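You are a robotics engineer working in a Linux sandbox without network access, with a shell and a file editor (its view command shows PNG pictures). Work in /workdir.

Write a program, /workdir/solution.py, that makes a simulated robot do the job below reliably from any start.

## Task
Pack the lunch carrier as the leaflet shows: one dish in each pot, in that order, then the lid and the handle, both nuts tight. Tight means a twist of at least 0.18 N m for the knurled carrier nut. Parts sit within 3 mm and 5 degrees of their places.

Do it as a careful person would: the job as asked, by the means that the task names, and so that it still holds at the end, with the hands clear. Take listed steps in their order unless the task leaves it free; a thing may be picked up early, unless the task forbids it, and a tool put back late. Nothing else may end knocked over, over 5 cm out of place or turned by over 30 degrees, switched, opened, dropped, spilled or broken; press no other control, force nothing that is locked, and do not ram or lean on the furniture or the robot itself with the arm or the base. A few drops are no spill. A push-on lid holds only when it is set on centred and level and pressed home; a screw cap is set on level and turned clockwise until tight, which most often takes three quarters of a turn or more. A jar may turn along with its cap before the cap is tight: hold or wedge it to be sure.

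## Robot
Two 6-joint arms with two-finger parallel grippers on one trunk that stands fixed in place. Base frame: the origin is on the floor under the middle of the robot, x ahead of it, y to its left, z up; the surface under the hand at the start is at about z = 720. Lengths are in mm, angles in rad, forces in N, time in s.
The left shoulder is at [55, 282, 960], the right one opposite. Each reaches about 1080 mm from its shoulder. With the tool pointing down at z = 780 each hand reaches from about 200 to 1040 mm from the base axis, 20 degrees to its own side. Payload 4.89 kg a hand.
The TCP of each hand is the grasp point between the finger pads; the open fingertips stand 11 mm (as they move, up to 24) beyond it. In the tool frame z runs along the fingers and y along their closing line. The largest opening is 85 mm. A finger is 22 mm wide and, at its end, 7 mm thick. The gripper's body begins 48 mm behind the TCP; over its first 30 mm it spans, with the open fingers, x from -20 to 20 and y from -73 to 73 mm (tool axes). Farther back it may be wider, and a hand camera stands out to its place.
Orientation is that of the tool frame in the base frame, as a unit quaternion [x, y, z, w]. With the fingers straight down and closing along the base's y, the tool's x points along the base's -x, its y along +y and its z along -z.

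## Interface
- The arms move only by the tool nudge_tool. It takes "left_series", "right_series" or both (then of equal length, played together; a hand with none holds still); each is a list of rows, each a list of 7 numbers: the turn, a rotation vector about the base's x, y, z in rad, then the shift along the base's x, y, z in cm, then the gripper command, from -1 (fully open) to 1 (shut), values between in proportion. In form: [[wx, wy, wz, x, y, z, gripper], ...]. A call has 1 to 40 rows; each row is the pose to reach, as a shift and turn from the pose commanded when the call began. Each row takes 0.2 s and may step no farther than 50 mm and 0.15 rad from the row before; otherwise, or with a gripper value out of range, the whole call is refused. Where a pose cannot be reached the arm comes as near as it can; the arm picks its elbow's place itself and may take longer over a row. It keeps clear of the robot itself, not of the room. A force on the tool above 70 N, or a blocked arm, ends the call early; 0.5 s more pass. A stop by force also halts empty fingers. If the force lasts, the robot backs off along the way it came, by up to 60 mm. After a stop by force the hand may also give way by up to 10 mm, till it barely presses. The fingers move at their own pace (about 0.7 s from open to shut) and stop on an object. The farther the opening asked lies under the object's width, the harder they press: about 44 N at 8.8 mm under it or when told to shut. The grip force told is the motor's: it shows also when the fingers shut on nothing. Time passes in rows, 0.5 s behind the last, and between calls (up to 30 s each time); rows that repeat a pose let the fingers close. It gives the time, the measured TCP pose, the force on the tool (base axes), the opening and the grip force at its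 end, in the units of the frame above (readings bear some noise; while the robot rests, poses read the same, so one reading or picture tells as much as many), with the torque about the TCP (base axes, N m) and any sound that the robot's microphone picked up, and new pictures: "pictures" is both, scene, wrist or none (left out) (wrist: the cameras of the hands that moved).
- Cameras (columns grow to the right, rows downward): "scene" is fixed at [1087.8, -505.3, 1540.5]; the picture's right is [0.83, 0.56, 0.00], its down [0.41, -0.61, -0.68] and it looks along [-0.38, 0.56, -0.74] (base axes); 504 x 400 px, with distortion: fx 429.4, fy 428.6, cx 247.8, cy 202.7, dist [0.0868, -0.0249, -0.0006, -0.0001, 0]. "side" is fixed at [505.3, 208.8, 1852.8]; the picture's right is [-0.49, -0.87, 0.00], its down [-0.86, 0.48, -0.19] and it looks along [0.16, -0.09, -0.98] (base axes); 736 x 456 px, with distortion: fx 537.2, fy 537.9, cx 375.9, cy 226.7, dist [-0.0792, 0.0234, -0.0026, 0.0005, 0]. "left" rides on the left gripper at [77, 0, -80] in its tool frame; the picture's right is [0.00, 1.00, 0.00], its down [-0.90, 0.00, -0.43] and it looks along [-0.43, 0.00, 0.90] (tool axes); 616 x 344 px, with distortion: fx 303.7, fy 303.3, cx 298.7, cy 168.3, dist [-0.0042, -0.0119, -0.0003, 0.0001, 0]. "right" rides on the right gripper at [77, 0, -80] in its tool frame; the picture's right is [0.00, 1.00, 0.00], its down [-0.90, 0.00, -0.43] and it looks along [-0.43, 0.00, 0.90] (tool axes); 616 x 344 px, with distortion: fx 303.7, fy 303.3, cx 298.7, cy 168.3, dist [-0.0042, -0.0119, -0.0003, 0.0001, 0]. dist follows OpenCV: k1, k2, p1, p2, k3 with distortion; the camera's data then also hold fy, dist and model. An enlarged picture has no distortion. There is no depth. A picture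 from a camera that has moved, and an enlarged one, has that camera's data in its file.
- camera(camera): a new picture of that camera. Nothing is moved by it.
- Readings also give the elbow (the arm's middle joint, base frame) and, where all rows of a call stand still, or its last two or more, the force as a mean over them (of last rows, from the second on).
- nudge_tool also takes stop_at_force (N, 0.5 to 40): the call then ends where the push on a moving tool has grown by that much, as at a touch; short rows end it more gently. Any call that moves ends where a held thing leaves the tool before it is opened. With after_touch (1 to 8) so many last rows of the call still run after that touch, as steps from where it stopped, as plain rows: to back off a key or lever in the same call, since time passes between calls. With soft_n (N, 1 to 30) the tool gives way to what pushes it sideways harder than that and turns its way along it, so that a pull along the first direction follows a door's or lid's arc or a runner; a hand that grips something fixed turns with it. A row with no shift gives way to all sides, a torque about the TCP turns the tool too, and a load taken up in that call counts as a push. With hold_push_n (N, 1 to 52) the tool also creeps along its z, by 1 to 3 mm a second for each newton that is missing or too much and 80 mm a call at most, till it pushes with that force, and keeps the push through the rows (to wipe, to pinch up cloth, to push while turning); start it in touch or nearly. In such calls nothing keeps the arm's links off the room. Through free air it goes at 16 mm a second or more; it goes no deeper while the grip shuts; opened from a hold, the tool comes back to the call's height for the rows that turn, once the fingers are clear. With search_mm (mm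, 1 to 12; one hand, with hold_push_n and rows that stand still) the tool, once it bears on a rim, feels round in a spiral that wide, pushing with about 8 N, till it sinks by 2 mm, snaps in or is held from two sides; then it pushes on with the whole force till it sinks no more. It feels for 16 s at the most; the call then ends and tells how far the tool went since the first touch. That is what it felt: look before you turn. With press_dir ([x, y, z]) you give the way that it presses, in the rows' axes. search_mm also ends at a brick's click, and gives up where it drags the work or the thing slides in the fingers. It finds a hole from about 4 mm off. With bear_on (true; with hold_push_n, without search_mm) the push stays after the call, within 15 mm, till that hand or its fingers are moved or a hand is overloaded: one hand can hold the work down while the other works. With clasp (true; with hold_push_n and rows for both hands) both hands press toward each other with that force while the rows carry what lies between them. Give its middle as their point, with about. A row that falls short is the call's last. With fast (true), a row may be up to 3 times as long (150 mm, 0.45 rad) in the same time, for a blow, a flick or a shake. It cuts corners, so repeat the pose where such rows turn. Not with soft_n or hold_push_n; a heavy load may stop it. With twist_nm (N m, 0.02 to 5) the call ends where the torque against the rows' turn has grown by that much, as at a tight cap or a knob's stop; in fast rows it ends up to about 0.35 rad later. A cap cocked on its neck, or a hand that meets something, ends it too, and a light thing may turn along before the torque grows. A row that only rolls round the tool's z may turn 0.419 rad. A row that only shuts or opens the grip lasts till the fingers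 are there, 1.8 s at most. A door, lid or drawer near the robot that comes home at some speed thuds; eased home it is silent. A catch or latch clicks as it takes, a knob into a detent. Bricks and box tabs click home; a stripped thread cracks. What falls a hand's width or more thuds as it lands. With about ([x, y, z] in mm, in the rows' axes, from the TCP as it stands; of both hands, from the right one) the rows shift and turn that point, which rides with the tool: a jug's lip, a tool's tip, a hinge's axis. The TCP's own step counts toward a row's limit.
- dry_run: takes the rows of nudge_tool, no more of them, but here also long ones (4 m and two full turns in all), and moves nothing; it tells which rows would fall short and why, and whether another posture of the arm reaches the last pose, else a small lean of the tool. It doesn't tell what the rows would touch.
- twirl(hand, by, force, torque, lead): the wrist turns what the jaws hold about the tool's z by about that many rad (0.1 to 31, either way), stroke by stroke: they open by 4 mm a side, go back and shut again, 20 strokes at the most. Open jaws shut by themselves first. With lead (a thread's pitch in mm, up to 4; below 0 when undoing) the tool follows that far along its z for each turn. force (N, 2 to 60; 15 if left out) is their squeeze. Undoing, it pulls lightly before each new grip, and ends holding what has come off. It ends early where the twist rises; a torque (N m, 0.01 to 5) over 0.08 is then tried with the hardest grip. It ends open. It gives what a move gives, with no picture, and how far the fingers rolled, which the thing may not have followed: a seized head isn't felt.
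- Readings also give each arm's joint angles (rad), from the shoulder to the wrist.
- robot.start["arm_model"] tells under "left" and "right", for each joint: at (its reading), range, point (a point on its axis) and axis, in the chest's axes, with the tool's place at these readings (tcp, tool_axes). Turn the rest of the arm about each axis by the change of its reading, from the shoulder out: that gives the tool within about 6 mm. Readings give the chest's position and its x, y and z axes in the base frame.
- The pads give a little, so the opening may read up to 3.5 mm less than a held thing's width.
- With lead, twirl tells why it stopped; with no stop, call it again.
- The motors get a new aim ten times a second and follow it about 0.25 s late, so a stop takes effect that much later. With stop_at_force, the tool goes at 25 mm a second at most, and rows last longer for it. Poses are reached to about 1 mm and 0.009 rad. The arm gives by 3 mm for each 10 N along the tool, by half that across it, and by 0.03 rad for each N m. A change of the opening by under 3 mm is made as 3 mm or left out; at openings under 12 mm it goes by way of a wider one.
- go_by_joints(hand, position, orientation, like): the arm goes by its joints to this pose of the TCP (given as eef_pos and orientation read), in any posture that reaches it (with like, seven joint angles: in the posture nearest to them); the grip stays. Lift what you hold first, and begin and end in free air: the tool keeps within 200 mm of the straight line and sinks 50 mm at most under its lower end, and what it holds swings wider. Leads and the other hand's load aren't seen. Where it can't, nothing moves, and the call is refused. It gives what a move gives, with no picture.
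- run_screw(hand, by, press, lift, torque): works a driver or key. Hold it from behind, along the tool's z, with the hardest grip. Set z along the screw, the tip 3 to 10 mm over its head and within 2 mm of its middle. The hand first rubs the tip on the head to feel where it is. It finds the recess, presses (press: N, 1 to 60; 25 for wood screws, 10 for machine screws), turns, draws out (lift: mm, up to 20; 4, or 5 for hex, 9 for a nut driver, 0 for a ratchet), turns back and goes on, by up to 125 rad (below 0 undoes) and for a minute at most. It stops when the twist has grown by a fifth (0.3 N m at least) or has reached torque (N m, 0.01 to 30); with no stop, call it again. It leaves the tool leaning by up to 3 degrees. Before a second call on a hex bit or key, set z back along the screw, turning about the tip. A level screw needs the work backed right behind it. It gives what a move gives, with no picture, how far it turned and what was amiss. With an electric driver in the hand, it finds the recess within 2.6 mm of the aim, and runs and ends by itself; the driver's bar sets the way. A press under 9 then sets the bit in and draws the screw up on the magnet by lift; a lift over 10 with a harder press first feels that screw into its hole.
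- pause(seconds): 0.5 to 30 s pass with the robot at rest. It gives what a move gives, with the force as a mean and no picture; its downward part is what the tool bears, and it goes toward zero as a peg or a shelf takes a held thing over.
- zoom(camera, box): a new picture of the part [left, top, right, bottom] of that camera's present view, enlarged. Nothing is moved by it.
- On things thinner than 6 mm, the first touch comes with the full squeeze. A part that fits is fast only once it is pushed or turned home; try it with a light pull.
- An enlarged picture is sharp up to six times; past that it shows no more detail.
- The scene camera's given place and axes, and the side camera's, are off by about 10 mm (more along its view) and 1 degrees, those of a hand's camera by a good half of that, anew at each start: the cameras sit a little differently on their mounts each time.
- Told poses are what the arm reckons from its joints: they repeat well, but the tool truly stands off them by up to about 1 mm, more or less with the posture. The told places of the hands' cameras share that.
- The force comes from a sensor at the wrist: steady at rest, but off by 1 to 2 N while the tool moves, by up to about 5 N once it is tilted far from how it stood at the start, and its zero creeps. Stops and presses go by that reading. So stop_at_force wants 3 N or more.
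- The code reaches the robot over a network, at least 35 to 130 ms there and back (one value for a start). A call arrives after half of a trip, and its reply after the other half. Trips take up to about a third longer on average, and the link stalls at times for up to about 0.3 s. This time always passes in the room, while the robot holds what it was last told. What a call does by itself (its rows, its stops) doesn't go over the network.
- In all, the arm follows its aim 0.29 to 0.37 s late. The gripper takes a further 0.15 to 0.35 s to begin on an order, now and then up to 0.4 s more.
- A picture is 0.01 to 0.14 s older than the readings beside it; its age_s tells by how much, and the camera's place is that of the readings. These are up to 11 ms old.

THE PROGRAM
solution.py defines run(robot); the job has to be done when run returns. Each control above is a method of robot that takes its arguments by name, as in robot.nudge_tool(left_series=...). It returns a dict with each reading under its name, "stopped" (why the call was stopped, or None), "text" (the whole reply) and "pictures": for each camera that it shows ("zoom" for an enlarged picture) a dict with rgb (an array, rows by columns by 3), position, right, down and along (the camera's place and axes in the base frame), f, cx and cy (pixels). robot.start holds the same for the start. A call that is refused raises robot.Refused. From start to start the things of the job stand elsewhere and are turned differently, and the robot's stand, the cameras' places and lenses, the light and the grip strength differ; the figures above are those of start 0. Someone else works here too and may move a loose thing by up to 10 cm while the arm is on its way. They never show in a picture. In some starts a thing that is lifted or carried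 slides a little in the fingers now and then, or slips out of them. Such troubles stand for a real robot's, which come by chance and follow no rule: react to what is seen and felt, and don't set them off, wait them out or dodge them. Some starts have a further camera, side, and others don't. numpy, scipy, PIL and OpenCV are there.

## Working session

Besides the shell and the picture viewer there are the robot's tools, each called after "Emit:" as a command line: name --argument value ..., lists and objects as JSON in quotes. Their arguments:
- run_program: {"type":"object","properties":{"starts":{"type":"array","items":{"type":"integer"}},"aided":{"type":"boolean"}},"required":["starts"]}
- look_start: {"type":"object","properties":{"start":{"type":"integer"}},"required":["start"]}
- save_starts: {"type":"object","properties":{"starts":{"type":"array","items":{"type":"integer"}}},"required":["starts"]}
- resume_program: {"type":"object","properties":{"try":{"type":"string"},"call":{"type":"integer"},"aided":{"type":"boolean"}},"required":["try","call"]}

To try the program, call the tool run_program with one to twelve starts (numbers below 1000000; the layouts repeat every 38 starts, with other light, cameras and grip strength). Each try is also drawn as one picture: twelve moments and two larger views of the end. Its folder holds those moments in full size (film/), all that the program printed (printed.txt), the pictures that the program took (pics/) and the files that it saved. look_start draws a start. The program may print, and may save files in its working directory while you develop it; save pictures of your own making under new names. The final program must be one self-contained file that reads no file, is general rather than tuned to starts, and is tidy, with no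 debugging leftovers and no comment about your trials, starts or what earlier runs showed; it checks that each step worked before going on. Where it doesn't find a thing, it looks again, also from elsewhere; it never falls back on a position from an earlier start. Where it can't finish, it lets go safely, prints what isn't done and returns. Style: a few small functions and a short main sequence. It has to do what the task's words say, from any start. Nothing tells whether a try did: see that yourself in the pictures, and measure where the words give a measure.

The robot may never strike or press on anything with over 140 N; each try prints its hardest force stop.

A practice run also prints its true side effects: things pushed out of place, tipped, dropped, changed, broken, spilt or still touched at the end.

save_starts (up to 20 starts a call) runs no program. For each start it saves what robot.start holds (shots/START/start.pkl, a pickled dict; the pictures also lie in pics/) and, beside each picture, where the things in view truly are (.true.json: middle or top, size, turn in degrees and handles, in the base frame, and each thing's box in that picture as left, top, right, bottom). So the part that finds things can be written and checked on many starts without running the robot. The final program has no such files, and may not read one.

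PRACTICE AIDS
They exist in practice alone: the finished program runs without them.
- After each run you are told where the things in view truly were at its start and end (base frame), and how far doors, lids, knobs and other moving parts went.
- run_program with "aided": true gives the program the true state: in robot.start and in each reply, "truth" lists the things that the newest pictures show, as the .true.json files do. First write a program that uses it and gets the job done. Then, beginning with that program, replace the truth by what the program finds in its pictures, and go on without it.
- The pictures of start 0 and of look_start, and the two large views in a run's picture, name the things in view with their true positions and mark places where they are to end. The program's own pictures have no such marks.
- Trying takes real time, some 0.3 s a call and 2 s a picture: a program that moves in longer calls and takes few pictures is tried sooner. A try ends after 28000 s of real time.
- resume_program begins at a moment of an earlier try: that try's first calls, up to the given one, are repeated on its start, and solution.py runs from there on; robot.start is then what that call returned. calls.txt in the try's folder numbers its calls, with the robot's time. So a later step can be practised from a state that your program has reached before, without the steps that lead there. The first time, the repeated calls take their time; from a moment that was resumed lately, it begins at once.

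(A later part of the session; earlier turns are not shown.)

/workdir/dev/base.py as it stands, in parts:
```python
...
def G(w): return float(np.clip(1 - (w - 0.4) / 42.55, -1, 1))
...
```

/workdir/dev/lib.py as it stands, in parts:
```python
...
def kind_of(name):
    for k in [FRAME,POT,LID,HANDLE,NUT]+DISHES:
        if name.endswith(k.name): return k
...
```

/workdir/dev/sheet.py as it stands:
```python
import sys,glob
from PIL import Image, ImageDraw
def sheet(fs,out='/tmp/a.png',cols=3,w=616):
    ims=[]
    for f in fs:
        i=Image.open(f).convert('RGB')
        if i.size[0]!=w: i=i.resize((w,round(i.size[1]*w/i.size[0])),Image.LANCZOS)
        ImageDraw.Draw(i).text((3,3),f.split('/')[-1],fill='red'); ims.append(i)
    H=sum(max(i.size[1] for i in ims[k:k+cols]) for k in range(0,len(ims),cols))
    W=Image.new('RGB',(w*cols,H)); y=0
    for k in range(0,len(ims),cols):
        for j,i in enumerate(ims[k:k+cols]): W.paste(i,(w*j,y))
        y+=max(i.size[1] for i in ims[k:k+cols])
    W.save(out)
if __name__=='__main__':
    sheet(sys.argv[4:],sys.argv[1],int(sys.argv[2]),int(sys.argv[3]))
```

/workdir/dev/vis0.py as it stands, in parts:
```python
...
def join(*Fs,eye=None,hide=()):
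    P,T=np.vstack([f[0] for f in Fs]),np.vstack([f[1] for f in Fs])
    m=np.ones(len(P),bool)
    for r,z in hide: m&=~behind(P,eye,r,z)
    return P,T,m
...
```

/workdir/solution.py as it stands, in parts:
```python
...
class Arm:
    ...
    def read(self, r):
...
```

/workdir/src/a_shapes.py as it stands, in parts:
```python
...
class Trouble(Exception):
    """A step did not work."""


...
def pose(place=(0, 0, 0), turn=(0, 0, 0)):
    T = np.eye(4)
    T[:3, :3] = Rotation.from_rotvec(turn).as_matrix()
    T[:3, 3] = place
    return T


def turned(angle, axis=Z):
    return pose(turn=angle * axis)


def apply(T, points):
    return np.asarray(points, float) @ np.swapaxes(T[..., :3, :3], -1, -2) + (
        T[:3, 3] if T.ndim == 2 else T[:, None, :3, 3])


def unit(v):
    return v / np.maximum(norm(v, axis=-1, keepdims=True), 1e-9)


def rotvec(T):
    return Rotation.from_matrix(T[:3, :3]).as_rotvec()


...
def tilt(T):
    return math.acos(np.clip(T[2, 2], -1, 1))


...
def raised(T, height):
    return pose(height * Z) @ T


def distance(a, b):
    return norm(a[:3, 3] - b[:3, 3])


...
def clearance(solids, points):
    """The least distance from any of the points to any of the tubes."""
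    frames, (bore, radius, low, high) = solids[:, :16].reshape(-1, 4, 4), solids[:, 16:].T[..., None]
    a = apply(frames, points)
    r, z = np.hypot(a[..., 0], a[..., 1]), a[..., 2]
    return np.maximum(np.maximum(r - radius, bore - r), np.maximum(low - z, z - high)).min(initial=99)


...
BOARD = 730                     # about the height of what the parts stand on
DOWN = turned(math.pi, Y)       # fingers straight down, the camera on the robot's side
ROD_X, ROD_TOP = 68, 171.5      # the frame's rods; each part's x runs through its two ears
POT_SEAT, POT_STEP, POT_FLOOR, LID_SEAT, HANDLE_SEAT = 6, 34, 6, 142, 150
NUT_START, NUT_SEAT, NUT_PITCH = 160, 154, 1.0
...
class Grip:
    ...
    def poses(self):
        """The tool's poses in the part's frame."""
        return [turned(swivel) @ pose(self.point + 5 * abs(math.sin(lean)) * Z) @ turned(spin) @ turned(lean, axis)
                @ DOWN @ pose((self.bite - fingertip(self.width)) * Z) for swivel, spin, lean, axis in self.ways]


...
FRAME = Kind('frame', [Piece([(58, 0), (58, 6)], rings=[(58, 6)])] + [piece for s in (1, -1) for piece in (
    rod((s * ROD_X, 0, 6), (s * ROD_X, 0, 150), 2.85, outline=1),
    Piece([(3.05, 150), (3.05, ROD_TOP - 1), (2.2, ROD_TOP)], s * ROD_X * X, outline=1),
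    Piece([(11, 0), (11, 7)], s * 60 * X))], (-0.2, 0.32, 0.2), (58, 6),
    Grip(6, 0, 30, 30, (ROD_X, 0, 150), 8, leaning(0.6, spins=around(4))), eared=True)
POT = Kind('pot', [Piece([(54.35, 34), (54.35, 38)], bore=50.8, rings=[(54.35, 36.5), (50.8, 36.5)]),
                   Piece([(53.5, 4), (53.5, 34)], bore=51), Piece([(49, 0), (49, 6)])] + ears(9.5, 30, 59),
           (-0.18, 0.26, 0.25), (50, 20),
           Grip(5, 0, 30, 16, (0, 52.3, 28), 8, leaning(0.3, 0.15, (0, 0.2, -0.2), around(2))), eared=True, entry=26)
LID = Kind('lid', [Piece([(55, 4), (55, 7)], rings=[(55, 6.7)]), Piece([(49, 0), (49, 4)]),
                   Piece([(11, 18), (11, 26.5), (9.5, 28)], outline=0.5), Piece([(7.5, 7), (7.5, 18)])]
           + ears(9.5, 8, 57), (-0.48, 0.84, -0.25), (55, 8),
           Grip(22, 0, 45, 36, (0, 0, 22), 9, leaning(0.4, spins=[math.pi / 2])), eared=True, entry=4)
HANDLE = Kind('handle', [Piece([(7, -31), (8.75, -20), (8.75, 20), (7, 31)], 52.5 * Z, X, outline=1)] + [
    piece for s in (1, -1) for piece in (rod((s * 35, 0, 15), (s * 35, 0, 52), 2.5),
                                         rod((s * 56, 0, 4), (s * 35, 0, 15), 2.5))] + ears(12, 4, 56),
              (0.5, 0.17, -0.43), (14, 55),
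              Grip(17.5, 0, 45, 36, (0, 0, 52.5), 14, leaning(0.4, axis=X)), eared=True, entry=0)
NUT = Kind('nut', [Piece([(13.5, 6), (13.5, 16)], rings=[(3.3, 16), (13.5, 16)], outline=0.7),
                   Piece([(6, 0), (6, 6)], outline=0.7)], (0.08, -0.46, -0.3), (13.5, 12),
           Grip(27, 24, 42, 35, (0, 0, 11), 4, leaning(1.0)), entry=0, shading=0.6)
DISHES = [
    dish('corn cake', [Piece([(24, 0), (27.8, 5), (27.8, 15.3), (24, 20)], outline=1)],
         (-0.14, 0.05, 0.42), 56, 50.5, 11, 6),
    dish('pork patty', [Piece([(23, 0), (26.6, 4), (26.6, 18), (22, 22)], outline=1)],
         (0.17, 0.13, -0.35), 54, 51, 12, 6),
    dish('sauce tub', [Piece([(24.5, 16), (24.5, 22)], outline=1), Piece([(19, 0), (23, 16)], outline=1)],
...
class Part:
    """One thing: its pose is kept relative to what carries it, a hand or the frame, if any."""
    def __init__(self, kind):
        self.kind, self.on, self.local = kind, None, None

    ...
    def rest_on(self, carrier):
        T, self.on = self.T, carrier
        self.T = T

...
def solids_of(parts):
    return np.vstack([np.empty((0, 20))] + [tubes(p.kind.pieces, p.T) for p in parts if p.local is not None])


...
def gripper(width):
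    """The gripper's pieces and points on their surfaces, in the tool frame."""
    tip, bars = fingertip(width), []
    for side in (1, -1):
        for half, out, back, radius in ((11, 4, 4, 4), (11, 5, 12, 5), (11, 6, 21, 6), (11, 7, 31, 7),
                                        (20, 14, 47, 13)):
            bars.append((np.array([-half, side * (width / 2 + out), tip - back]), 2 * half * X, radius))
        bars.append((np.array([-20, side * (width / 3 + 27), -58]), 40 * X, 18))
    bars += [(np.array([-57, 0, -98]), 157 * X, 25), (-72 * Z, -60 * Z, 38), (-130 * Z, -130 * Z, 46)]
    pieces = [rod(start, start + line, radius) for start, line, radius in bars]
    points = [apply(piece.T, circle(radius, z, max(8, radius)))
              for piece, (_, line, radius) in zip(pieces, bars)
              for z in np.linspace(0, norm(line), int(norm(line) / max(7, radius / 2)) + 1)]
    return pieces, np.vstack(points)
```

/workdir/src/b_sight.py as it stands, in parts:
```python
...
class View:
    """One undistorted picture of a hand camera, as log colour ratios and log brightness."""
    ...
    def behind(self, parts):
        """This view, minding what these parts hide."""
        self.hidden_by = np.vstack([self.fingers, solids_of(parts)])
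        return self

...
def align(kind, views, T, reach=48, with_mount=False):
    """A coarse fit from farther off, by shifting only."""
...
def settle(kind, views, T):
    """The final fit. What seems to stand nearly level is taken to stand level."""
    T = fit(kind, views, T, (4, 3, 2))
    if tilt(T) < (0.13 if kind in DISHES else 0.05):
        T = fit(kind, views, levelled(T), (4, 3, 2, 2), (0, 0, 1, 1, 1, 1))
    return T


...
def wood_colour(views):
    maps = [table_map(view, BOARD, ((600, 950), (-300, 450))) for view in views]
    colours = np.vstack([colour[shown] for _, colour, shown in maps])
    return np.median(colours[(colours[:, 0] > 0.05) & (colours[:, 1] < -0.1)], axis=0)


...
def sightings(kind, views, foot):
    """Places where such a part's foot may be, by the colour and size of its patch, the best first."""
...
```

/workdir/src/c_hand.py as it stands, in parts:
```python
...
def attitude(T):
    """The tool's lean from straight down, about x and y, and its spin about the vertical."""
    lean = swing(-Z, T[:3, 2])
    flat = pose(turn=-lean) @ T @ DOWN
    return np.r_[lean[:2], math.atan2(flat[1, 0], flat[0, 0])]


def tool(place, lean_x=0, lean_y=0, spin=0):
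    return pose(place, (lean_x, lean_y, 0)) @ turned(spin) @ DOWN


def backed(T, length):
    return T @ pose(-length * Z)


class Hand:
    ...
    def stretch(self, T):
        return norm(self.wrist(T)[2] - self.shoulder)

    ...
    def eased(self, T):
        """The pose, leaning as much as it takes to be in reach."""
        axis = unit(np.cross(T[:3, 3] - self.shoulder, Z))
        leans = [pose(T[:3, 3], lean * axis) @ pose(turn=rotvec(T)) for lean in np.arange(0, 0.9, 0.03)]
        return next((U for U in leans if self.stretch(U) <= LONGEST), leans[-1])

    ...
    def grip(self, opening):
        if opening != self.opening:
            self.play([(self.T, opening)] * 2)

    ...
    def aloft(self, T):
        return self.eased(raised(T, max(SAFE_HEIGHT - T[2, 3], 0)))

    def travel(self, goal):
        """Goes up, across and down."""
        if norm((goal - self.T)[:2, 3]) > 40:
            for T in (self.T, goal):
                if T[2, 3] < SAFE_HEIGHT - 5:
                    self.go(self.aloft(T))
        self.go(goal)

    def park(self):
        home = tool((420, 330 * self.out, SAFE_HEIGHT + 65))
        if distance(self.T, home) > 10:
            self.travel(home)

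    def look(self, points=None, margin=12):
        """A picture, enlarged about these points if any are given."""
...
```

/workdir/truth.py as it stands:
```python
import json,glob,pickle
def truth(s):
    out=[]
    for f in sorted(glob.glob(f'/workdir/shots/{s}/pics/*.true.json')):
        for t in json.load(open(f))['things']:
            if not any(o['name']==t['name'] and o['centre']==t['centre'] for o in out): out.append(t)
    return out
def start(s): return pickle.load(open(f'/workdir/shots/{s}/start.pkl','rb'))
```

```bash
cd /workdir; cat > src/d_job.py <<'E'


# ---------------------------------------------------------------- knowing where things are

SURVEY = {'left': (320, 110), 'right': (-440, -270, -90)}       # the y of each survey picture
STEREO = ((-50, -90), (-50, 90)), ((15, -45), (-125, 45))       # pairs of stations about a part


class Table:
    """The two hands and all the parts, with what is known of their places."""

    def __init__(self, robot):
        self.hands = [Hand(robot, side) for side in ('left', 'right')]
        self.frame, self.lid, self.handle = Part(FRAME), Part(LID), Part(HANDLE)
        self.pots, self.nuts = [Part(POT) for _ in DISHES], [Part(NUT), Part(NUT)]
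        self.dishes = [Part(kind) for kind in DISHES]
        self.parts = [self.frame, *self.pots, self.lid, self.handle, *self.dishes[::-1], *self.nuts]
        self.flat_places = []

    def others(self, part):
        return [other for other in self.parts if other is not part and other.local is not None]

    def call_on(self, hand):
        """Gets the other hand out of this one's way."""
        for other in self.hands:
            if other is not hand:
                other.park()

    def survey(self, round):
        views = []
        for hand in self.hands:
            self.call_on(hand)
            for y in SURVEY[hand.side]:
                hand.travel(hand.eased(tool((600 + 70 * round, y - 35 * round * hand.out, 1100), 0, 0.1 + 0.1 * round)))
                views.append(hand.look())
            if hand.wood is None:
                hand.wood = wood_colour([view for view in views if view.hand is hand])
        return views

    def calibrate(self, views):
        """Each hand's camera is checked on a pot or the lid, one that stands near the robot."""
        marks = [(kind, foot) for kind, count in ((POT, 5), (LID, 1))
                 for foot in islice(sightings(kind, views, BOARD), count) if foot[1] < 370]
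        for hand in self.hands[::-1]:
            self.call_on(hand)
            marks.sort(key=lambda mark: norm(mark[1][:2] - (550, 250 * hand.out)))
            if not any(hand.calibrate(*mark) for mark in marks[:3]):
                raise Trouble(f'the {hand.side} camera could not be calibrated')

    def examine(self, part, hand=None, pairs=STEREO):
        """Measures the part from two sides, near where it is thought to be. Gives the views if it is there."""
        x, y, _ = part.middle
        hand = hand or min(self.hands, key=lambda hand: norm(hand.shoulder - part.middle))
        self.call_on(hand)
        middle = np.array([min(x, 900), min(y, max(240, y - 130)), SAFE_HEIGHT + 45 * (part.points[:, 2].max() > 800)])
        excess = max(hand.stretch(tool(middle + (-50, -90 * hand.out, 0))) - LONGEST, 0)
        middle[:2] += min(excess, 60) * unit(hand.shoulder[:2] - middle[:2])
        for pair in pairs:
            views = []
            for station in sorted((tool(middle + (*step, 0)) for step in pair), key=lambda T: distance(T, hand.T)):
                hand.travel(hand.eased(station))
                views.append(hand.look(part.points, 22).behind(self.others(part)))
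            T, score = recognise(part.kind, views, part.T)
            if score > GOOD_MATCH:
                part.T = T
                return views
        return None

    def spot(self, part, views):
        """Examines the likeliest places in the survey till the part is found. The frame is told by its load."""
        load = [p for p in self.others(part) if p.on is part and p.kind in (POT, LID)]
        mark, rise = max([(p.kind, p.local[2, 3]) for p in load], key=lambda m: m[1], default=(part.kind, 0))
        taken = [p.middle[:2] for p in self.others(part) if p.on is not part]
        free = (foot for foot in sightings(mark, views, BOARD + rise) if all(norm(foot[:2] - t) > 30 for t in taken))
        for foot in islice(free, 5):
            part.on, part.local = None, pose(foot - rise * Z)
            if self.examine(part, pairs=STEREO[:1]):
                return True
        part.local = None
        return False

    def find(self, parts, views=None):
        for round in range(3):
            views = views or self.survey(round)
            parts, views = [part for part in parts if not self.spot(part, views)], None
            if not parts:
                return
        raise GiveUp(f'the {parts[0].kind.name} is not to be found')

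    def see(self, part, hand=None):
        """Measures the part anew. If it has gone it is looked for, and the step in hand starts over."""
        views = self.examine(part, hand)
        if not views:
            self.find([part])
            raise Trouble(f'the {part.kind.name} was not where it had been')
        return views

    def take_stock(self):
        views = self.survey(0)
        self.calibrate(views)
        self.find(self.parts, views)
        self.pots.sort(key=lambda pot: distance(pot.T, self.frame.T))
        self.nuts.sort(key=lambda nut: nut.T[1, 3])
        self.flat_places = [part.T for part in (*self.pots, self.lid, self.handle) if tilt(part.T) < 0.01]


# ---------------------------------------------------------------- moving the parts

APPROACH, HOVER = 70, 14
PEEK = {LID: (-25, 0, 0), HANDLE: (0, 25, 0)}       # tool shifts that bring a rod into sight past the part
NUDGES = (0, 0), (0, 0), (0, 1.1), (0, -1.1), (1.1, 0), (-1.1, 0)


def awkwardness(hand, part, solids, T, grasp, rise):
    """The cost of holding the part at T by this grasp and lifting it; infinite where that cannot be done."""
    at = T @ grasp
    strain = hand.strain(at)
    if strain == math.inf or max(hand.stretch(backed(at, APPROACH)), hand.stretch(raised(at, rise))) > LONGEST:
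        return math.inf
    points, wrist = gripper(part.kind.grip.wide)[1], hand.wrist(at)
    heights = apply(at, points)[:, 2]
    floor = np.where(points[:, 2] > -30, apply(T, part.kind.points)[:, 2].min() + 1.5, BOARD + 12)
    if (heights < floor).any() or wrist[:, 2].min() < BOARD + 80:
        return math.inf
    swept = np.vstack([apply(backed(at, length), points) for length in (0, APPROACH / 2, APPROACH)])
    room = min(clearance(solids, swept[swept[:, 2] < SAFE_HEIGHT - 30]), clearance(solids, wrist) - 60)
    return strain + 8 / room if room > 1 else math.inf


def plan(table, part, goals, rise, daring):
    """The best hand and grasp to bring the part to one of the goals: (hand, grasp, turn at the start, goal)."""
    kind, options = part.kind, []
    for hand in table.hands:
        for grasp, (swivel, _, lean, _) in zip(kind.grip.poses(), kind.grip.ways):
            def best(poses, rise):
                near = [other for other in table.others(part)
                        if min(distance(other.T, T) for T in poses[::len(kind.spins)]) < 380]
                solids = solids_of(near)
                costs = [awkwardness(hand, part, solids, T, grasp, rise) + daring * np.random.random() for T in poses]
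                return min(costs), int(np.argmin(costs))

            take, spin = best([part.T @ spin for spin in kind.spins], 40)
            if take < math.inf:
                ends = [goal @ spin for goal in goals for spin in kind.spins]
                leave, end = best(ends, rise)
                options.append((take + leave + 2 * abs(lean) + 3 * abs(swivel), hand, grasp, kind.spins[spin], ends[end]))
    cost, *choice = min(options, key=lambda option: option[0], default=[math.inf])
    return choice if cost < math.inf else None


def pick(table, hand, part, grasp, spin):
    kind, planned = part.kind, part.T
    views = table.see(part, hand)
    if distance(part.T, planned) > 8 or part.T[:3, 2] @ planned[:3, 2] < 0.97:
        raise Trouble(f'the {kind.name} has shifted')
    part.T = nearest_spin(kind, part.T, planned @ spin)
    hand.grip(kind.grip.wide)
    hand.travel(backed(part.T @ grasp, APPROACH))
    views.append(hand.look(part.points).behind(table.others(part)))
    T = settle(kind, views, part.T)
    if match(kind, views, T) < GOOD_MATCH - 0.1:
        raise Trouble(f'the {kind.name} has shifted')
    part.T = T
    hand.go(backed(T @ grasp, 32))
    if hand.go(T @ grasp, step=3, touch=4) and distance(hand.T, T @ grasp) > 3:
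        raise Trouble(f'the fingers met something beside the {kind.name}')
    hand.grip(kind.grip.squeeze)
    part.rest_on(hand)
    part.home = T
    if abs(hand.width - kind.grip.width) > (3.5 if kind.eared else 7):
        raise Trouble(f'the fingers missed the {kind.name}')
    hand.go(raised(hand.T, 40), step=15)


def nearest_spin(kind, T, wanted):
    """The pose that looks like T and is turned most like the wanted one."""
    M = inv(T) @ wanted
    angle = math.atan2(M[1, 0] - M[0, 1], M[0, 0] + M[1, 1])
    return T @ turned(round(angle / math.pi) * math.pi if kind.eared else angle)


def check_load(table, hand, part):
    """Measures how the part sits in the fingers and where the frame's rods stand, in one picture."""
    frame, kind = table.frame, part.kind
    view = hand.look()
    free = (0, 0, 0, 1, 1, 1) if kind in DISHES else (1, 1, kind is not HANDLE, 1, 1, 1)
    T = fit(kind, [view], part.T, free=free)
    if match(kind, [view], T) < 0.8:
        T = max(T, fit(kind, [view], align(kind, [view], part.T, 24), free=free), key=lambda T: match(kind, [view], T))
    if match(kind, [view], T) < GOOD_MATCH - 0.1:
        raise Trouble(f'the {kind.name} has slipped')
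    part.T = T
    view.behind(table.others(frame))
    T = fit(FRAME, [view], frame.T, (6, 4, 3, 2), (0, 0, 0, 1, 1, 0))
    if match(FRAME, [view], T) < GOOD_MATCH - 0.1:
        raise Trouble('the frame has shifted')
    frame.T = T


def insert(table, hand, part, seat):
    """Lowers the held part along the rods to its seat, a pose in the frame."""
    frame, kind = table.frame, part.kind
    clear = ROD_TOP - seat[2, 3]

    def aim(lift, nudge=(0, 0)):
        return frame.T @ pose((*nudge, lift)) @ seat @ inv(part.local)

    def lift():
        return (inv(frame.T) @ part.T)[2, 3] - seat[2, 3]

    stages = [(12, 25), (0, 1.5)] if kind.entry is None else [
        (clear - kind.entry + 5, 25), (clear - kind.entry - 5, 1.2), (5, 5), (-1.5, 1.5)]
    for nudge in NUDGES:
        hover = aim(clear + HOVER) @ pose(PEEK.get(kind, (0, 0, 0)))
        hand.travel(hover)
        check_load(table, hand, part)
        hand.go(aim(clear + HOVER - 4, nudge))
        for height, step in stages:
            if hand.go(aim(height, nudge), step, touch=4 if step < 25 else None):
                break
        if lift() < 2.5:
            return
        hand.go(raised(hand.T, clear + HOVER - lift()), step=10)
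    raise Trouble(f'the {kind.name} does not go home')


def set_down(hand, part, place):
    """Lowers the held part till it stands at this pose, or touches something."""
    goal = place @ inv(part.local)
    hand.travel(raised(goal, 40))
    if not hand.go(raised(goal, 8), step=4, touch=4):
        hand.go(raised(goal, -2), step=1.5, touch=3)


def release(hand, part, onto=None):
    hand.grip(part.kind.grip.loose)
    part.rest_on(onto)
    hand.go(raised(hand.T, 35), step=12)
    hand.go(hand.aloft(hand.T))
    hand.grip(85)


def let_go(table):
    """Puts back what a hand still holds, and raises the hands."""
    for hand in table.hands:
        for part in table.parts:
            if part.on is hand:
                set_down(hand, part, part.home)
                release(hand, part)
        if hand.T[2, 3] < SAFE_HEIGHT - 5:
            hand.go(backed(hand.T, 25), step=10)
            hand.go(hand.aloft(hand.T))
        hand.grip(85)


def seated(table, part, seat):
    M = inv(table.frame.T @ seat) @ part.T
    loose = part.kind in DISHES
    return norm(M[:2, 3]) < (4.5 if loose else 3) and abs(M[2, 3]) < (5 if loose else 3) and tilt(M) < 0.14


def carry(table, part, seat, daring):
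    """Brings the part to its seat or, if no grasp serves both ends, stands it upright in a better place."""
    choice = plan(table, part, [table.frame.T @ seat], ROD_TOP + HOVER - seat[2, 3], daring)
    if choice:
        hand, grasp, spin, end = choice
        seat = inv(table.frame.T) @ end
        table.see(table.frame, hand)
        pick(table, hand, part, grasp, spin)
        insert(table, hand, part, seat)
        release(hand, part, table.frame)
        return hand
    solids = solids_of(table.others(part))
    places = [pose(T[:3, 3]) for T in table.flat_places
              if clearance(solids, apply(pose(T[:3, 3]), part.kind.points)) > 20]
    places.sort(key=lambda T: max(hand.stretch(T @ DOWN) for hand in table.hands))
    choice = plan(table, part, places[:3], 40, daring)
    if not choice:
        raise Trouble(f'no way to grasp the {part.kind.name}')
    hand, grasp, spin, end = choice
    pick(table, hand, part, grasp, spin)
    set_down(hand, part, end)
    release(hand, part)
    return hand


def pack(table, part, seat):
    """Works at the part till it is seen in its seat."""
    hand, troubles = None, 0
    for attempt in range(9):
        try:
            if attempt:
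                table.see(table.frame, hand)
                table.see(part, hand)
            if seated(table, part, seat):
                return part.rest_on(table.frame)
            hand = carry(table, part, seat, 0.7 * troubles)
        except Trouble as trouble:
            print(f'Trying again: {trouble}.')
            hand, troubles = None, troubles + 1
            let_go(table)
    raise GiveUp(f'the {part.kind.name} could not be put in its place')


def packing_list(table):
    """The leaflet's order: each part with its seat in the frame."""
    for level, (pot, food) in enumerate(zip(table.pots, table.dishes)):
        yield pot, pose((POT_SEAT + level * POT_STEP) * Z)
        yield food, pose((POT_SEAT + level * POT_STEP + POT_FLOOR) * Z)
    yield table.lid, pose(LID_SEAT * Z)
    yield table.handle, pose(HANDLE_SEAT * Z)
    left = math.copysign(1, table.frame.T[1, 0])
    for nut, side in zip(table.nuts, (-left, left)):
        yield nut, pose((side * ROD_X, 0, NUT_START))
E
cat > src/f_main.py <<'E'


def run(robot):
    table = Table(robot)
    try:
        table.take_stock()
        for part, seat in packing_list(table):
            pack(table, part, seat)
        print('The carrier is packed.')
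    except (GiveUp, Trouble, robot.Refused) as reason:
        print(f'The job is not done: {reason}.')
    let_go(table)
    for hand in table.hands:
        hand.park()
E
python - <<'E'
s=open('/workdir/src/a_shapes.py').read()
s=s.replace('''    """A step did not work."""
''','''    """A step did not work, and may be tried again."""


class GiveUp(Exception):
    """The job cannot be finished."""
''')
s=s.replace("self.kind, self.on, self.local = kind, None, None","self.kind, self.on, self.local, self.home = kind, None, None, None")
open('/workdir/src/a_shapes.py','w').write(s)
E
cat > dev/wrap.py <<'E'


# ================= development wrapper =================
import pickle as _pickle, time as _time, sys as _sys
np.set_printoptions(precision=2, suppress=True, linewidth=200)
_S = dict(clock=0, calls=0, pics=0, truth=[], log=[], table=None)
def _log(*a): print('[%4d %5.0f p%d]' % (_S['calls'], _S['clock'], _S['pics']), *a); _sys.stdout.flush()
class _Spy:
    def __init__(s, r): s._r = r; s.start = r.start; s.Refused = r.Refused
    def __getattr__(s, n):
        def call(**kw):
            r = getattr(s._r, n)(**kw); _S['calls'] += 1; _S['clock'] = r.get('clock', _S['clock']); _S['last'] = r
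            if r.get('pictures'): _S['pics'] += 1; _S['truth'] = r.get('truth', [])
            extra = [l for l in r['text'].split('\n') if l and not l.startswith(('left_', 'right_', 'chest', 'clock', 'left j', 'right j', 'stopped'))] if n == 'nudge_tool' else []
            if r.get('stopped') or extra:
                side = 'left' if 'left_series' in kw else 'right'
                _log('   stop', side, (r.get('stopped') or '')[:60], r[side + '_eef_pos'], r[side + '_wrist_force'], r[side + '_grip_width'], str(extra)[:150])
            return r
        return call
def _err(kind, T):
    c = apply(T, kind.middle); ts = [t for t in _S['truth'] if t['name'].endswith(kind.name)]
    s = '%s yaw %.1f tilt %.1f' % (T[:3, 3].round(1), math.degrees(math.atan2(T[1, 0], T[0, 0])), math.degrees(tilt(T)))
    if not ts: return s
    t = min(ts, key=lambda t: norm(c - t['centre']))
    return s + ' ERR %s yaw %.1f tilt %.1f' % ((c - t['centre']).round(1), (math.degrees(math.atan2(T[1, 0], T[0, 0])) - t['yaw'] + 90) % 180 - 90 if kind.eared else 0, math.degrees(tilt(T)) - t['tilt'])
_View = View.__init__
def _vi(s, picture, hand):
    _View(s, picture, hand); s.n = _S['calls']
    _S.setdefault('pix', {})[s.n] = dict(picture, rgb=cv2.imencode('.png', picture['rgb'])[1], side=hand.side, T=hand.T, width=hand.width)
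View.__init__ = _vi
def _keep(tag, kind, views, T0, T, score):
    _S['log'].append(dict(tag=tag, kind=kind.name, views=[(v.n, v.hand.mount, v.hidden_by) for v in views], T0=T0, T=T, score=score, truth=_S['truth']))
_recognise = recognise
def recognise(kind, views, guess):
    t0 = _time.process_time(); T, score = _recognise(kind, views, guess); _keep('rec', kind, views, guess, T, score)
    _log(' see', kind.name, views[0].hand.side, 'match %.2f' % score, _err(kind, T), '%.1fs' % (_time.process_time() - t0)); return T, score
_cal = Hand.calibrate
def _calibrate(s, kind, foot):
    ok = _cal(s, kind, foot); _log('calibrate', s.side, kind.name, foot, ok, s.mount[:3, 3], np.degrees(rotvec(s.mount))); return ok
Hand.calibrate = _calibrate
_plan = plan
def plan(table, part, goals, *a):
    t0 = _time.process_time(); c = _plan(table, part, goals, *a)
    _log('PLAN', part.kind.name, len(goals), c and (c[0].side, attitude(part.T @ c[2] @ c[1]), attitude(c[3] @ c[1])), '%.1fs' % (_time.process_time() - t0)); return c
_match = match
def match(kind, views, T):
    q = _match(kind, views, T); who = _sys._getframe(1).f_code.co_name
    if who in ('check_load', 'pick', 'calibrate'):
        _keep(who, kind, views, T, T, q); _S.setdefault('q', []).append('%s %.2f' % (kind.name, q))
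        if who != 'check_load': _log('  ', who, kind.name, '%.2f' % q, _err(kind, T))
    return q
_check_load = check_load
def check_load(table, hand, part):
    a, b = part.T, table.frame.T; _S['q'] = []
    try: _check_load(table, hand, part)
    finally: _log('   load', _S['q'][-2:], 'w', hand.width, 'd', (inv(a) @ part.T)[:3, 3], np.degrees(rotvec(inv(a) @ part.T)), 'frame d', (table.frame.T - b)[:2, 3], '|', _err(part.kind, part.T).split('ERR')[-1], '|', _err(FRAME, table.frame.T).split('ERR')[-1])
_release = release
def release(hand, part, onto=None):
    _log('   release', part.kind.name, (inv(onto.T) @ part.T)[:3, 3] if onto else part.T[:3, 3], 'gf', _S['last'].get(hand.side + '_grip_force')); _release(hand, part, onto)
def _state(table):
    idx = {id(p): i for i, p in enumerate(table.parts)}
    return dict(parts=[(p.local, idx.get(id(p.on))) for p in table.parts], pots=[idx[id(p)] for p in table.pots], nuts=[idx[id(p)] for p in table.nuts],
                hands=[(h.mount, h.wood, h.opening) for h in table.hands], flat=table.flat_places)
_pack = pack
def pack(table, part, seat):
    if part.on is table.frame and _RESUME: return
    _S.setdefault('states', {})[_S['calls']] = _state(table); _log('PACK', part.kind.name); _pack(table, part, seat); _S['states'][_S['calls']] = _state(table)
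_stock = Table.take_stock
def _take_stock(table):
    _S['table'] = table
    if not _RESUME: return _stock(table)
    st = _pickle.loads(_RESUME)
    for p, (local, on) in zip(table.parts, st['parts']): p.local, p.on = (None if local is None else np.array(local)), None if on is None else table.parts[on]
    table.pots, table.nuts = [table.parts[i] for i in st['pots']], [table.parts[i] for i in st['nuts']]
    for h, (m, w, o) in zip(table.hands, st['hands']): h.mount, h.wood, h.opening = np.array(m), np.array(w), o
    table.flat_places = [np.array(T) for T in st['flat']]
Table.take_stock = _take_stock
_run = run
def run(robot):
    if _RESUME:
        for k, v in _pickle.loads(_START).items(): robot.start.setdefault(k, v)
        if 'left' not in (robot.start.get('pictures') or {}) or 'right' not in robot.start['pictures']:
            robot.start['pictures'] = {s: robot.camera(camera=s)['pictures'][s] for s in ('left', 'right')}
    try: _run(_Spy(robot))
    finally:
        _log('END'); _pickle.dump({k: _S.get(k) for k in ('log', 'pix', 'states')}, open('log.pkl', 'wb'))
E
cat > dev/build.py <<'E'
"""build.py [dev [RUN CALL]] : concatenates src into solution.py"""
import sys,glob,pickle,numpy as np
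s=''.join(open(f).read() for f in sorted(glob.glob('/workdir/src/*.py')))
if len(sys.argv)>1:
    s+=open('/workdir/dev/wrap.py').read(); res=st=None
    def plain(x):
        if isinstance(x,np.ndarray): return x.tolist()
        if isinstance(x,dict): return {k:plain(v) for k,v in x.items()}
        if isinstance(x,(list,tuple)): return [plain(v) for v in x]
        return x
    if len(sys.argv)>3:
        res=pickle.dumps(plain(pickle.load(open(f'/workdir/runs/{sys.argv[2]}/log.pkl','rb'))['states'][int(sys.argv[3])]))
        s0=pickle.load(open('/workdir/shots/0/start.pkl','rb')); st=pickle.dumps({k:s0[k] for k in('arm_model','chest position')})
    s+=f'_RESUME={res!r}\n_START={st!r}\n'
    if len(sys.argv)>4: s+=open(sys.argv[4]).read()
open('/workdir/solution.py','w').write(s); compile(s,'solution.py','exec'); print(len(s.split('\n')),'lines')
E
python dev/build.py dev
cat > dev/t6.py <<'E'
exec(open('/workdir/dev/lib.py').read())
from truth import start
class R: pass
def true_table(s):
    r=R(); r.start=start(s); tb=Table(r); T=truth(s); used=set()
    for p in tb.parts:
        i,t=next((i,t) for i,t in enumerate(T) if kind_of(t['name']) is p.kind and i not in used); used.add(i)
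        p.local=pose(t['centre'])@turned(math.radians(t['yaw']))@turned(math.radians(t['tilt']),X)@pose(-p.kind.middle)
    tb.pots.sort(key=lambda pot: distance(pot.T, tb.frame.T)); tb.nuts.sort(key=lambda nut: nut.T[1, 3])
    tb.flat_places=[p.T for p in (*tb.pots,tb.lid,tb.handle) if tilt(p.T)<.01]
    return tb
if __name__=='__main__':
  for s in map(int,sys.argv[1:]):
    tb=true_table(s); out=[]; t0=time.time()
    for part,seat in packing_list(tb):
        c=plan(tb,part,[tb.frame.T@seat],ROD_TOP+HOVER-seat[2,3],0)
        out.append(part.kind.name[:3]+':'+('%s%.1f/%.1f'%(c[0].side[0],norm(attitude(part.T@c[2]@c[1])[:2]),norm(attitude(c[3]@c[1])[:2])) if c else 'NONE'))
        part.T=tb.frame.T@seat
    print(s,*out,'%.0fs'%(time.time()-t0),flush=True)
E
python dev/t6.py 0 2 8 16 17 19
```

```text
1075 lines
0 pot:l0.0/0.0 cor:r0.0/0.0 pot:l0.0/0.0 por:r0.0/0.0 pot:l0.3/0.3 sau:l0.2/0.0 pot:l0.3/0.3 fla:r0.1/0.0 lid:l0.0/0.0 han:l0.0/0.0 nut:r0.6/0.6 nut:r0.6/0.6 12s
2 pot:l0.0/0.0 cor:NONE pot:l0.0/0.0 por:r0.2/0.2 pot:l0.1/0.1 sau:r0.2/0.2 pot:l0.0/0.0 fla:r0.1/0.2 lid:r0.2/0.2 han:r0.2/0.2 nut:r0.6/0.6 nut:l0.6/0.6 6s
8 pot:l0.2/0.0 cor:l0.1/0.0 pot:l0.0/0.0 por:l0.0/0.0 pot:l0.3/0.3 sau:l0.0/0.0 pot:l0.2/0.0 fla:l0.0/0.0 lid:l0.0/0.0 han:l0.0/0.0 nut:r0.6/0.6 nut:l0.6/0.6 10s
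16 pot:l0.0/0.0 cor:NONE pot:l0.0/0.0 por:l0.0/0.0 pot:l0.0/0.0 sau:r0.0/0.4 pot:l0.3/0.3 fla:l0.3/0.0 lid:l0.0/0.0 han:l0.0/0.0 nut:r0.6/0.6 nut:NONE 7s
17 pot:l0.0/0.0 cor:l0.4/0.0 pot:l0.0/0.0 por:r0.2/0.2 pot:l0.1/0.1 sau:r0.2/0.2 pot:l0.3/0.3 fla:r0.1/0.2 lid:l0.0/0.0 han:NONE nut:NONE nut:l0.6/0.6 4s
19 pot:l0.3/0.3 cor:NONE pot:r0.1/0.1 por:r0.2/0.2 pot:l0.3/0.3 sau:r0.2/0.2 pot:l0.3/0.3 fla:r0.2/0.2 lid:r0.4/0.4 han:r0.4/0.4 nut:r0.6/0.6 nut:NONE 4s
```

```bash
cd /workdir; cat > /tmp/d.py <<'E'
exec(open('/workdir/dev/t6.py').read().split("if __name__")[0])
def why(tb,hand,part,T,grasp,rise):
    at=T@grasp; points=gripper(part.kind.grip.wide)[1]; solids=solids_of(tb.others(part))
    swept = np.vstack([apply(backed(at, length), points) for length in (0, APPROACH / 2, APPROACH)]); swept=swept[swept[:,2]<955]
    d=np.array([clearance(solids,p[None]) for p in swept]); k=d.argmin()
    print('spin %.2f'%attitude(at)[2],'strain %.1f'%hand.strain(at),'stretch %.0f %.0f'%(hand.stretch(backed(at,70)),hand.stretch(raised(at,rise))),'room %.1f'%d[k],apply(inv(at),swept[k]),'wrist %.0f'%clearance(solids,hand.wrist(at)),'%.1f'%awkwardness(hand,part,solids,T,grasp,rise))
tb=true_table(0)
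L=list(packing_list(tb))
for part,seat in L[:10]: part.T=tb.frame.T@seat
part,seat=L[10]; G=NUT.grip.poses()
for sp in NUT.spins[::3]: why(tb,tb.hands[1],part,tb.frame.T@seat@sp,G[5],25)
for sp in NUT.spins[::6]: why(tb,tb.hands[1],part,part.T@sp,G[5],25)
tb=true_table(2); L=list(packing_list(tb)); L[0][0].T=tb.frame.T@L[0][1]; part,seat=L[1]; G=part.kind.grip.poses()
for g in G[4],G[6]:
  print()
  for sp in NUT.spins[::2]: why(tb,tb.hands[1],part,tb.frame.T@seat@sp,g,173)
E
python /tmp/d.py
```

```text
spin 1.61 strain 0.5 stretch 750 735 room -1.0 [-38.   0. -12.] wrist 99 inf
spin 2.39 strain inf stretch 750 735 room -1.0 [-25.74 -27.96 -12.  ] wrist 99 inf
spin -3.11 strain inf stretch 750 735 room -4.0 [ -4.   -41.04 -13.24] wrist 99 inf
spin -2.32 strain 0.7 stretch 750 735 room -1.0 [ 25.74 -27.96 -12.  ] wrist 99 inf
spin -1.54 strain 0.5 stretch 750 735 room -1.0 [ 38.  -0. -12.] wrist 99 inf
spin -0.75 strain 0.2 stretch 750 735 room -1.0 [ 25.74  27.96 -12.  ] wrist 99 inf
spin 0.03 strain 0.0 stretch 750 735 room -4.0 [  4.    41.04 -13.24] wrist 99 inf
spin 0.82 strain 0.2 stretch 750 735 room -1.0 [-25.74  27.96 -12.  ] wrist 99 inf
spin 2.30 strain 0.7 stretch 717 711 room 43.6 [-39.3 -23.9 -26. ] wrist 99 0.9
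spin -2.41 strain inf stretch 717 711 room 39.6 [ 20.   -47.91 -23.19] wrist 99 inf
spin -0.84 strain 0.3 stretch 717 711 room 43.6 [ 39.3  23.9 -26. ] wrist 99 0.5
spin 0.73 strain 0.2 stretch 717 711 room 39.6 [-20.    47.91 -23.19] wrist 99 0.4

spin 1.57 strain 0.8 stretch 765 793 room -1.8 [ 46.   0. -96.] wrist 98 inf
spin 2.09 strain 2.0 stretch 800 821 room -1.6 [  31.4    33.62 -130.  ] wrist 99 inf
spin 2.62 strain inf stretch 834 848 room -1.1 [  10.     57.16 -109.91] wrist 99 inf
spin -3.14 strain inf stretch 857 867 room -1.6 [-20.   -68.73 -89.87] wrist 99 inf
spin -2.62 strain inf stretch 864 872 room -1.1 [  10.    -57.16 -109.91] wrist 99 inf
spin -2.09 strain inf stretch 853 863 room -1.6 [  31.4   -33.62 -130.  ] wrist 99 inf
spin -1.57 strain inf stretch 827 842 room -1.8 [ 46.   0. -96.] wrist 99 inf
spin -1.05 strain 1.5 stretch 793 814 room -1.6 [  31.4    33.62 -130.  ] wrist 99 inf
spin -0.52 strain 0.5 stretch 760 787 room -1.1 [  10.     57.16 -109.91] wrist 99 inf
spin 0.00 strain 0.3 stretch 736 769 room -1.6 [-20.   -68.73 -89.87] wrist 99 inf
spin 0.52 strain 0.5 stretch 728 763 room -1.1 [  10.    -57.16 -109.91] wrist 99 inf
spin 1.05 strain 0.6 stretch 739 771 room -1.6 [  31.4   -33.62 -130.  ] wrist 99 inf

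spin 1.57 strain inf stretch 827 842 room -1.8 [ -43.92    0.   -108.  ] wrist 99 inf
spin 2.09 strain 1.8 stretch 793 814 room -1.6 [ -31.4   -33.62 -130.  ] wrist 99 inf
spin 2.62 strain inf stretch 760 787 room -1.1 [ -10.    -57.16 -109.91] wrist 99 inf
spin -3.14 strain inf stretch 736 769 room -1.6 [ 20.    68.73 -89.87] wrist 99 inf
spin -2.62 strain inf stretch 728 763 room -1.1 [ -10.     57.16 -109.91] wrist 99 inf
spin -2.09 strain 0.9 stretch 739 771 room -1.6 [ -31.4    33.62 -130.  ] wrist 99 inf
spin -1.57 strain 0.8 stretch 765 793 room -1.8 [ -43.92    0.   -108.  ] wrist 98 inf
spin -1.05 strain 1.7 stretch 800 821 room -1.6 [ -31.4   -33.62 -130.  ] wrist 99 inf
spin -0.52 strain inf stretch 834 848 room -1.1 [ -10.    -57.16 -109.91] wrist 99 inf
spin 0.00 strain inf stretch 857 867 room -1.6 [ 20.   -68.73 -89.87] wrist 99 inf
spin 0.52 strain inf stretch 864 872 room -1.1 [ -10.     57.16 -109.91] wrist 99 inf
spin 1.05 strain inf stretch 853 863 room -1.6 [ -31.4    33.62 -130.  ] wrist 99 inf
```

```bash
cd /workdir; sed -i 's/(-72 \* Z, -60 \* Z, 38), (-130 \* Z, -130 \* Z, 46)/(-132 * Z, 60 * Z, 38), (-260 * Z, 130 * Z, 46)/' src/a_shapes.py; python /tmp/d.py | tail -26; python dev/t6.py 0 2 8 16 17 19
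```

```text
spin 1.57 strain 0.8 stretch 765 793 room -1.3 [  38.    0. -132.] wrist 98 inf
spin 2.09 strain 2.0 stretch 800 821 room -1.6 [  31.4    33.62 -130.  ] wrist 99 inf
spin 2.62 strain inf stretch 834 848 room -1.1 [  10.     57.16 -109.91] wrist 99 inf
spin -3.14 strain inf stretch 857 867 room -1.6 [-20.   -68.73 -89.87] wrist 99 inf
spin -2.62 strain inf stretch 864 872 room -1.1 [  10.    -57.16 -109.91] wrist 99 inf
spin -2.09 strain inf stretch 853 863 room -1.6 [  31.4   -33.62 -130.  ] wrist 99 inf
spin -1.57 strain inf stretch 827 842 room -1.3 [  38.    0. -132.] wrist 99 inf
spin -1.05 strain 1.5 stretch 793 814 room -1.6 [  31.4    33.62 -130.  ] wrist 99 inf
spin -0.52 strain 0.5 stretch 760 787 room -1.1 [  10.     57.16 -109.91] wrist 99 inf
spin 0.00 strain 0.3 stretch 736 769 room -1.6 [-20.   -68.73 -89.87] wrist 99 inf
spin 0.52 strain 0.5 stretch 728 763 room -1.1 [  10.    -57.16 -109.91] wrist 99 inf
spin 1.05 strain 0.6 stretch 739 771 room -1.6 [  31.4   -33.62 -130.  ] wrist 99 inf

spin 1.57 strain inf stretch 827 842 room -1.8 [ -43.92    0.   -108.  ] wrist 99 inf
spin 2.09 strain 1.8 stretch 793 814 room -1.6 [ -31.4   -33.62 -130.  ] wrist 99 inf
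spin 2.62 strain inf stretch 760 787 room -1.1 [ -10.    -57.16 -109.91] wrist 99 inf
spin -3.14 strain inf stretch 736 769 room -1.6 [ 20.    68.73 -89.87] wrist 99 inf
spin -2.62 strain inf stretch 728 763 room -1.1 [ -10.     57.16 -109.91] wrist 99 inf
spin -2.09 strain 0.9 stretch 739 771 room -1.6 [ -31.4    33.62 -130.  ] wrist 99 inf
spin -1.57 strain 0.8 stretch 765 793 room -1.8 [ -43.92    0.   -108.  ] wrist 98 inf
spin -1.05 strain 1.7 stretch 800 821 room -1.6 [ -31.4   -33.62 -130.  ] wrist 99 inf
spin -0.52 strain inf stretch 834 848 room -1.1 [ -10.    -57.16 -109.91] wrist 99 inf
spin 0.00 strain inf stretch 857 867 room -1.6 [ 20.   -68.73 -89.87] wrist 99 inf
spin 0.52 strain inf stretch 864 872 room -1.1 [ -10.     57.16 -109.91] wrist 99 inf
spin 1.05 strain inf stretch 853 863 room -1.6 [ -31.4    33.62 -130.  ] wrist 99 inf
0 pot:l0.0/0.0 cor:r0.0/0.0 pot:l0.0/0.0 por:r0.0/0.0 pot:l0.3/0.3 sau:l0.2/0.0 pot:l0.3/0.3 fla:r0.1/0.0 lid:l0.0/0.0 han:l0.0/0.0 nut:r0.0/0.0 nut:r0.2/0.2 10s
2 pot:l0.0/0.0 cor:NONE pot:l0.0/0.0 por:r0.2/0.2 pot:l0.1/0.1 sau:r0.2/0.2 pot:l0.0/0.0 fla:r0.1/0.2 lid:r0.2/0.2 han:r0.2/0.2 nut:r0.0/0.0 nut:l0.4/0.4 6s
8 pot:l0.2/0.0 cor:l0.1/0.0 pot:l0.0/0.0 por:l0.0/0.0 pot:l0.3/0.3 sau:l0.0/0.0 pot:l0.2/0.0 fla:l0.0/0.0 lid:l0.0/0.0 han:l0.0/0.0 nut:r0.0/0.0 nut:l0.2/0.2 8s
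16 pot:l0.0/0.0 cor:NONE pot:l0.0/0.0 por:l0.0/0.0 pot:l0.0/0.0 sau:r0.0/0.4 pot:l0.3/0.3 fla:l0.3/0.0 lid:l0.0/0.0 han:l0.0/0.0 nut:r0.2/0.2 nut:l0.0/0.0 7s
17 pot:l0.0/0.0 cor:l0.4/0.0 pot:l0.0/0.0 por:r0.2/0.2 pot:l0.1/0.1 sau:r0.2/0.2 pot:l0.3/0.3 fla:r0.1/0.2 lid:l0.0/0.0 han:NONE nut:r0.4/0.4 nut:l0.4/0.4 4s
19 pot:l0.3/0.3 cor:NONE pot:r0.1/0.1 por:r0.2/0.2 pot:l0.3/0.3 sau:r0.2/0.2 pot:l0.3/0.3 fla:r0.2/0.2 lid:r0.4/0.4 han:r0.4/0.4 nut:r0.2/0.2 nut:r0.6/0.6 4s
```

```bash
cd /workdir; python - <<'E'
from truth import *
import numpy as np
for s in range(38):
    T=truth(s); g=lambda n:[t for t in T if n in t['name']][0]
    b=np.array(g('board')['centre'][:2]); f=g('frame'); fc=np.array(f['centre'][:2])
    near=sorted((round(np.linalg.norm(np.array(t['centre'][:2])-fc)),t['name'].split()[-1]) for t in T if t is not f and t['name'].split()[-1] not in('board','mat'))[:2]
    print(s,'board',b,'frame',fc-b,f['yaw'],'handle',np.array(g('handle')['centre'][:2])-fc,g('handle')['yaw'],g('handle')['tilt'],'lid',np.array(g('lid')['centre'][:2])-fc,g('lid')['yaw'],near)
E
```

```text
0 board [699.  68.] frame [50.  2.] -88.0 handle [-135.   -5.] -88.0 0 lid [-115. -169.] -88.0 [(135, 'handle'), (138, 'nut')]
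1 board [740.  -2.] frame [50.  1.] -89.0 handle [-135.   -3.] -89.0 0 lid [-118. -167.] -89.0 [(129, 'nut'), (135, 'handle')]
2 board [805.  -7.] frame [50.  0.] -90.0 handle [-135.    0.] -90.0 0 lid [-122. -165.] -90.0 [(135, 'handle'), (138, 'patty')]
3 board [746. 132.] frame [50. -1.] -91.0 handle [-135.    2.] -91.0 0 lid [-124. -163.] -91.0 [(130, 'nut'), (135, 'handle')]Traceback (most recent call last):
  File "<stdin>", line 5, in <module>
  File "<stdin>", line 4, in <lambda>
IndexError: list index out of range
```

```bash
cd /workdir; python - <<'E'
from truth import *
import numpy as np
for s in range(38):
    T=truth(s); g=lambda n:([t for t in T if n in t['name']]+[dict(centre=[0,0])])[0]
    b=np.array(g('board')['centre'][:2]); f=g('frame'); fc=np.array(f['centre'][:2])
    near=sorted((round(np.linalg.norm(np.array(t['centre'][:2])-fc)),t['name'].split()[-1]) for t in T if t is not f and t['name'].split()[-1] not in('board','mat'))[:2]
    h=np.array(g('handle')['centre'][:2])-fc
    if near[0][0]<125 or abs(h[0]+135)>3 or abs(g('lid')['yaw']-f['yaw'])>1: print(s,'board',b,'frame',fc-b,f['yaw'],'handle',h,g('handle')['yaw'],g('handle')['tilt'],'lid',np.array(g('lid')['centre'][:2])-fc,g('lid')['yaw'],near)
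E
sed -n 1,12p runs/006_start17/calls.txt
```

```text
4 board [0 0] frame [812. -23.] -92.0 handle [-135.    4.] -92.0 0 lid [-108. -170.] 170.0 [(135, 'handle'), (150, 'nut')]
5 board [705.  -7.] frame [50.  0.] -90.0 handle [-171.    4.] -113.0 0 lid [-122. -165.] -90.0 [(161, 'nut'), (162, 'pot')]
7 board [0 0] frame [810.  45.] -92.0 handle [-135.    6.] -92.0 0 lid [-178. -181.] 149.0 [(135, 'handle'), (200, 'nut')]
10 board [705.  -7.] frame [50.  0.] -90.0 handle [-135.    0.] -90.0 0 lid [-122. -165.] -90.0 [(123, 'nut'), (135, 'handle')]
11 board [760.  29.] frame [50.  1.] -89.0 handle [-135.   -1.] -89.0 0 lid [-105. -166.] 0.0 [(121, 'nut'), (135, 'handle')]
12 board [744. -33.] frame [50.  0.] -90.0 handle [-135.    0.] -90.0 0 lid [ -80. -203.] -164.0 [(135, 'handle'), (177, 'pot')]
13 board [740. -76.] frame [50.  0.] -90.0 handle [-141.   35.] -77.0 0 lid [-121. -165.] -90.0 [(141, 'tub'), (145, 'handle')]
14 board [792.  -2.] frame [50.  0.] -89.0 handle [-159.    8.] 158.0 5 lid [-120. -166.] -89.0 [(159, 'handle'), (173, 'cake')]
16 board [756. 149.] frame [50.  2.] -88.0 handle [-135.   -5.] -88.0 0 lid [-120. -202.] -1.0 [(133, 'nut'), (135, 'handle')]
17 board [817.  18.] frame [22. 12.] -2.0 handle [-107.   -6.] -94.0 0 lid [-104. -172.] -94.0 [(107, 'handle'), (170, 'pot')]
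21 board [748. -55.] frame [50.  0.] -91.0 handle [-135.    1.] -91.0 0 lid [-101. -188.] -168.0 [(135, 'handle'), (147, 'nut')]
22 board [741.  63.] frame [50.  0.] -90.0 handle [-135.   -1.] -90.0 0 lid [-151. -157.] 177.0 [(135, 'handle'), (196, 'pot')]
23 board [751. -50.] frame [50. -1.] -91.0 handle [-164.   -9.] -54.0 0 lid [-149. -167.] 2.0 [(153, 'nut'), (164, 'handle')]
24 board [0 0] frame [827.  24.] -98.0 handle [-107.  -31.] -90.0 0 lid [ -94. -196.] -90.0 [(111, 'handle'), (197, 'pot')]
27 board [803.  46.] frame [50. -2.] -92.0 handle [-153.    9.] 22.0 3 lid [-157. -171.] -180.0 [(134, 'nut'), (153, 'handle')]
29 board [705.  -7.] frame [50.  0.] -90.0 handle [-135.    0.] -90.0 0 lid [-122. -165.] -90.0 [(124, 'nut'), (135, 'handle')]
32 board [757.  -1.] frame [50.  1.] -89.0 handle [-118.   30.] 115.0 0 lid [-143. -183.] 178.0 [(118, 'nut'), (122, 'handle')]
34 board [763. 101.] frame [50.  1.] -88.0 handle [-135.   -4.] -88.0 0 lid [-116. -169.] -88.0 [(115, 'nut'), (135, 'handle')]
35 board [790.  44.] frame [50.  1.] -89.0 handle [-155.  -16.] 44.0 0 lid [-122. -178.] -95.0 [(156, 'handle'), (167, 'nut')]
1 1.8 s nudge_tool
2 3.1 s nudge_tool
3 4.5 s nudge_tool
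4 6.4 s nudge_tool
5 8.8 s nudge_tool
6 9.1 s zoom
7 11.1 s nudge_tool
8 11.2 s zoom
9 15.2 s nudge_tool
10 17.1 s nudge_tool
11 17.2 s zoom
12 19.2 s nudge_tool
```

```bash
cd /workdir; ls shots/17/pics; python dev/sheet.py /tmp/a.png 2 1400 shots/17/pics/*scene.png shots/35/pics/*scene.png shots/17/pics/*left.png shots/35/pics/*right.png
```

```text
000_left.json
000_left.png
000_left.true.json
000_right.json
000_right.png
000_right.true.json
000_scene.json
000_scene.png
000_scene.true.json
000_side.json
000_side.png
000_side.true.json
```

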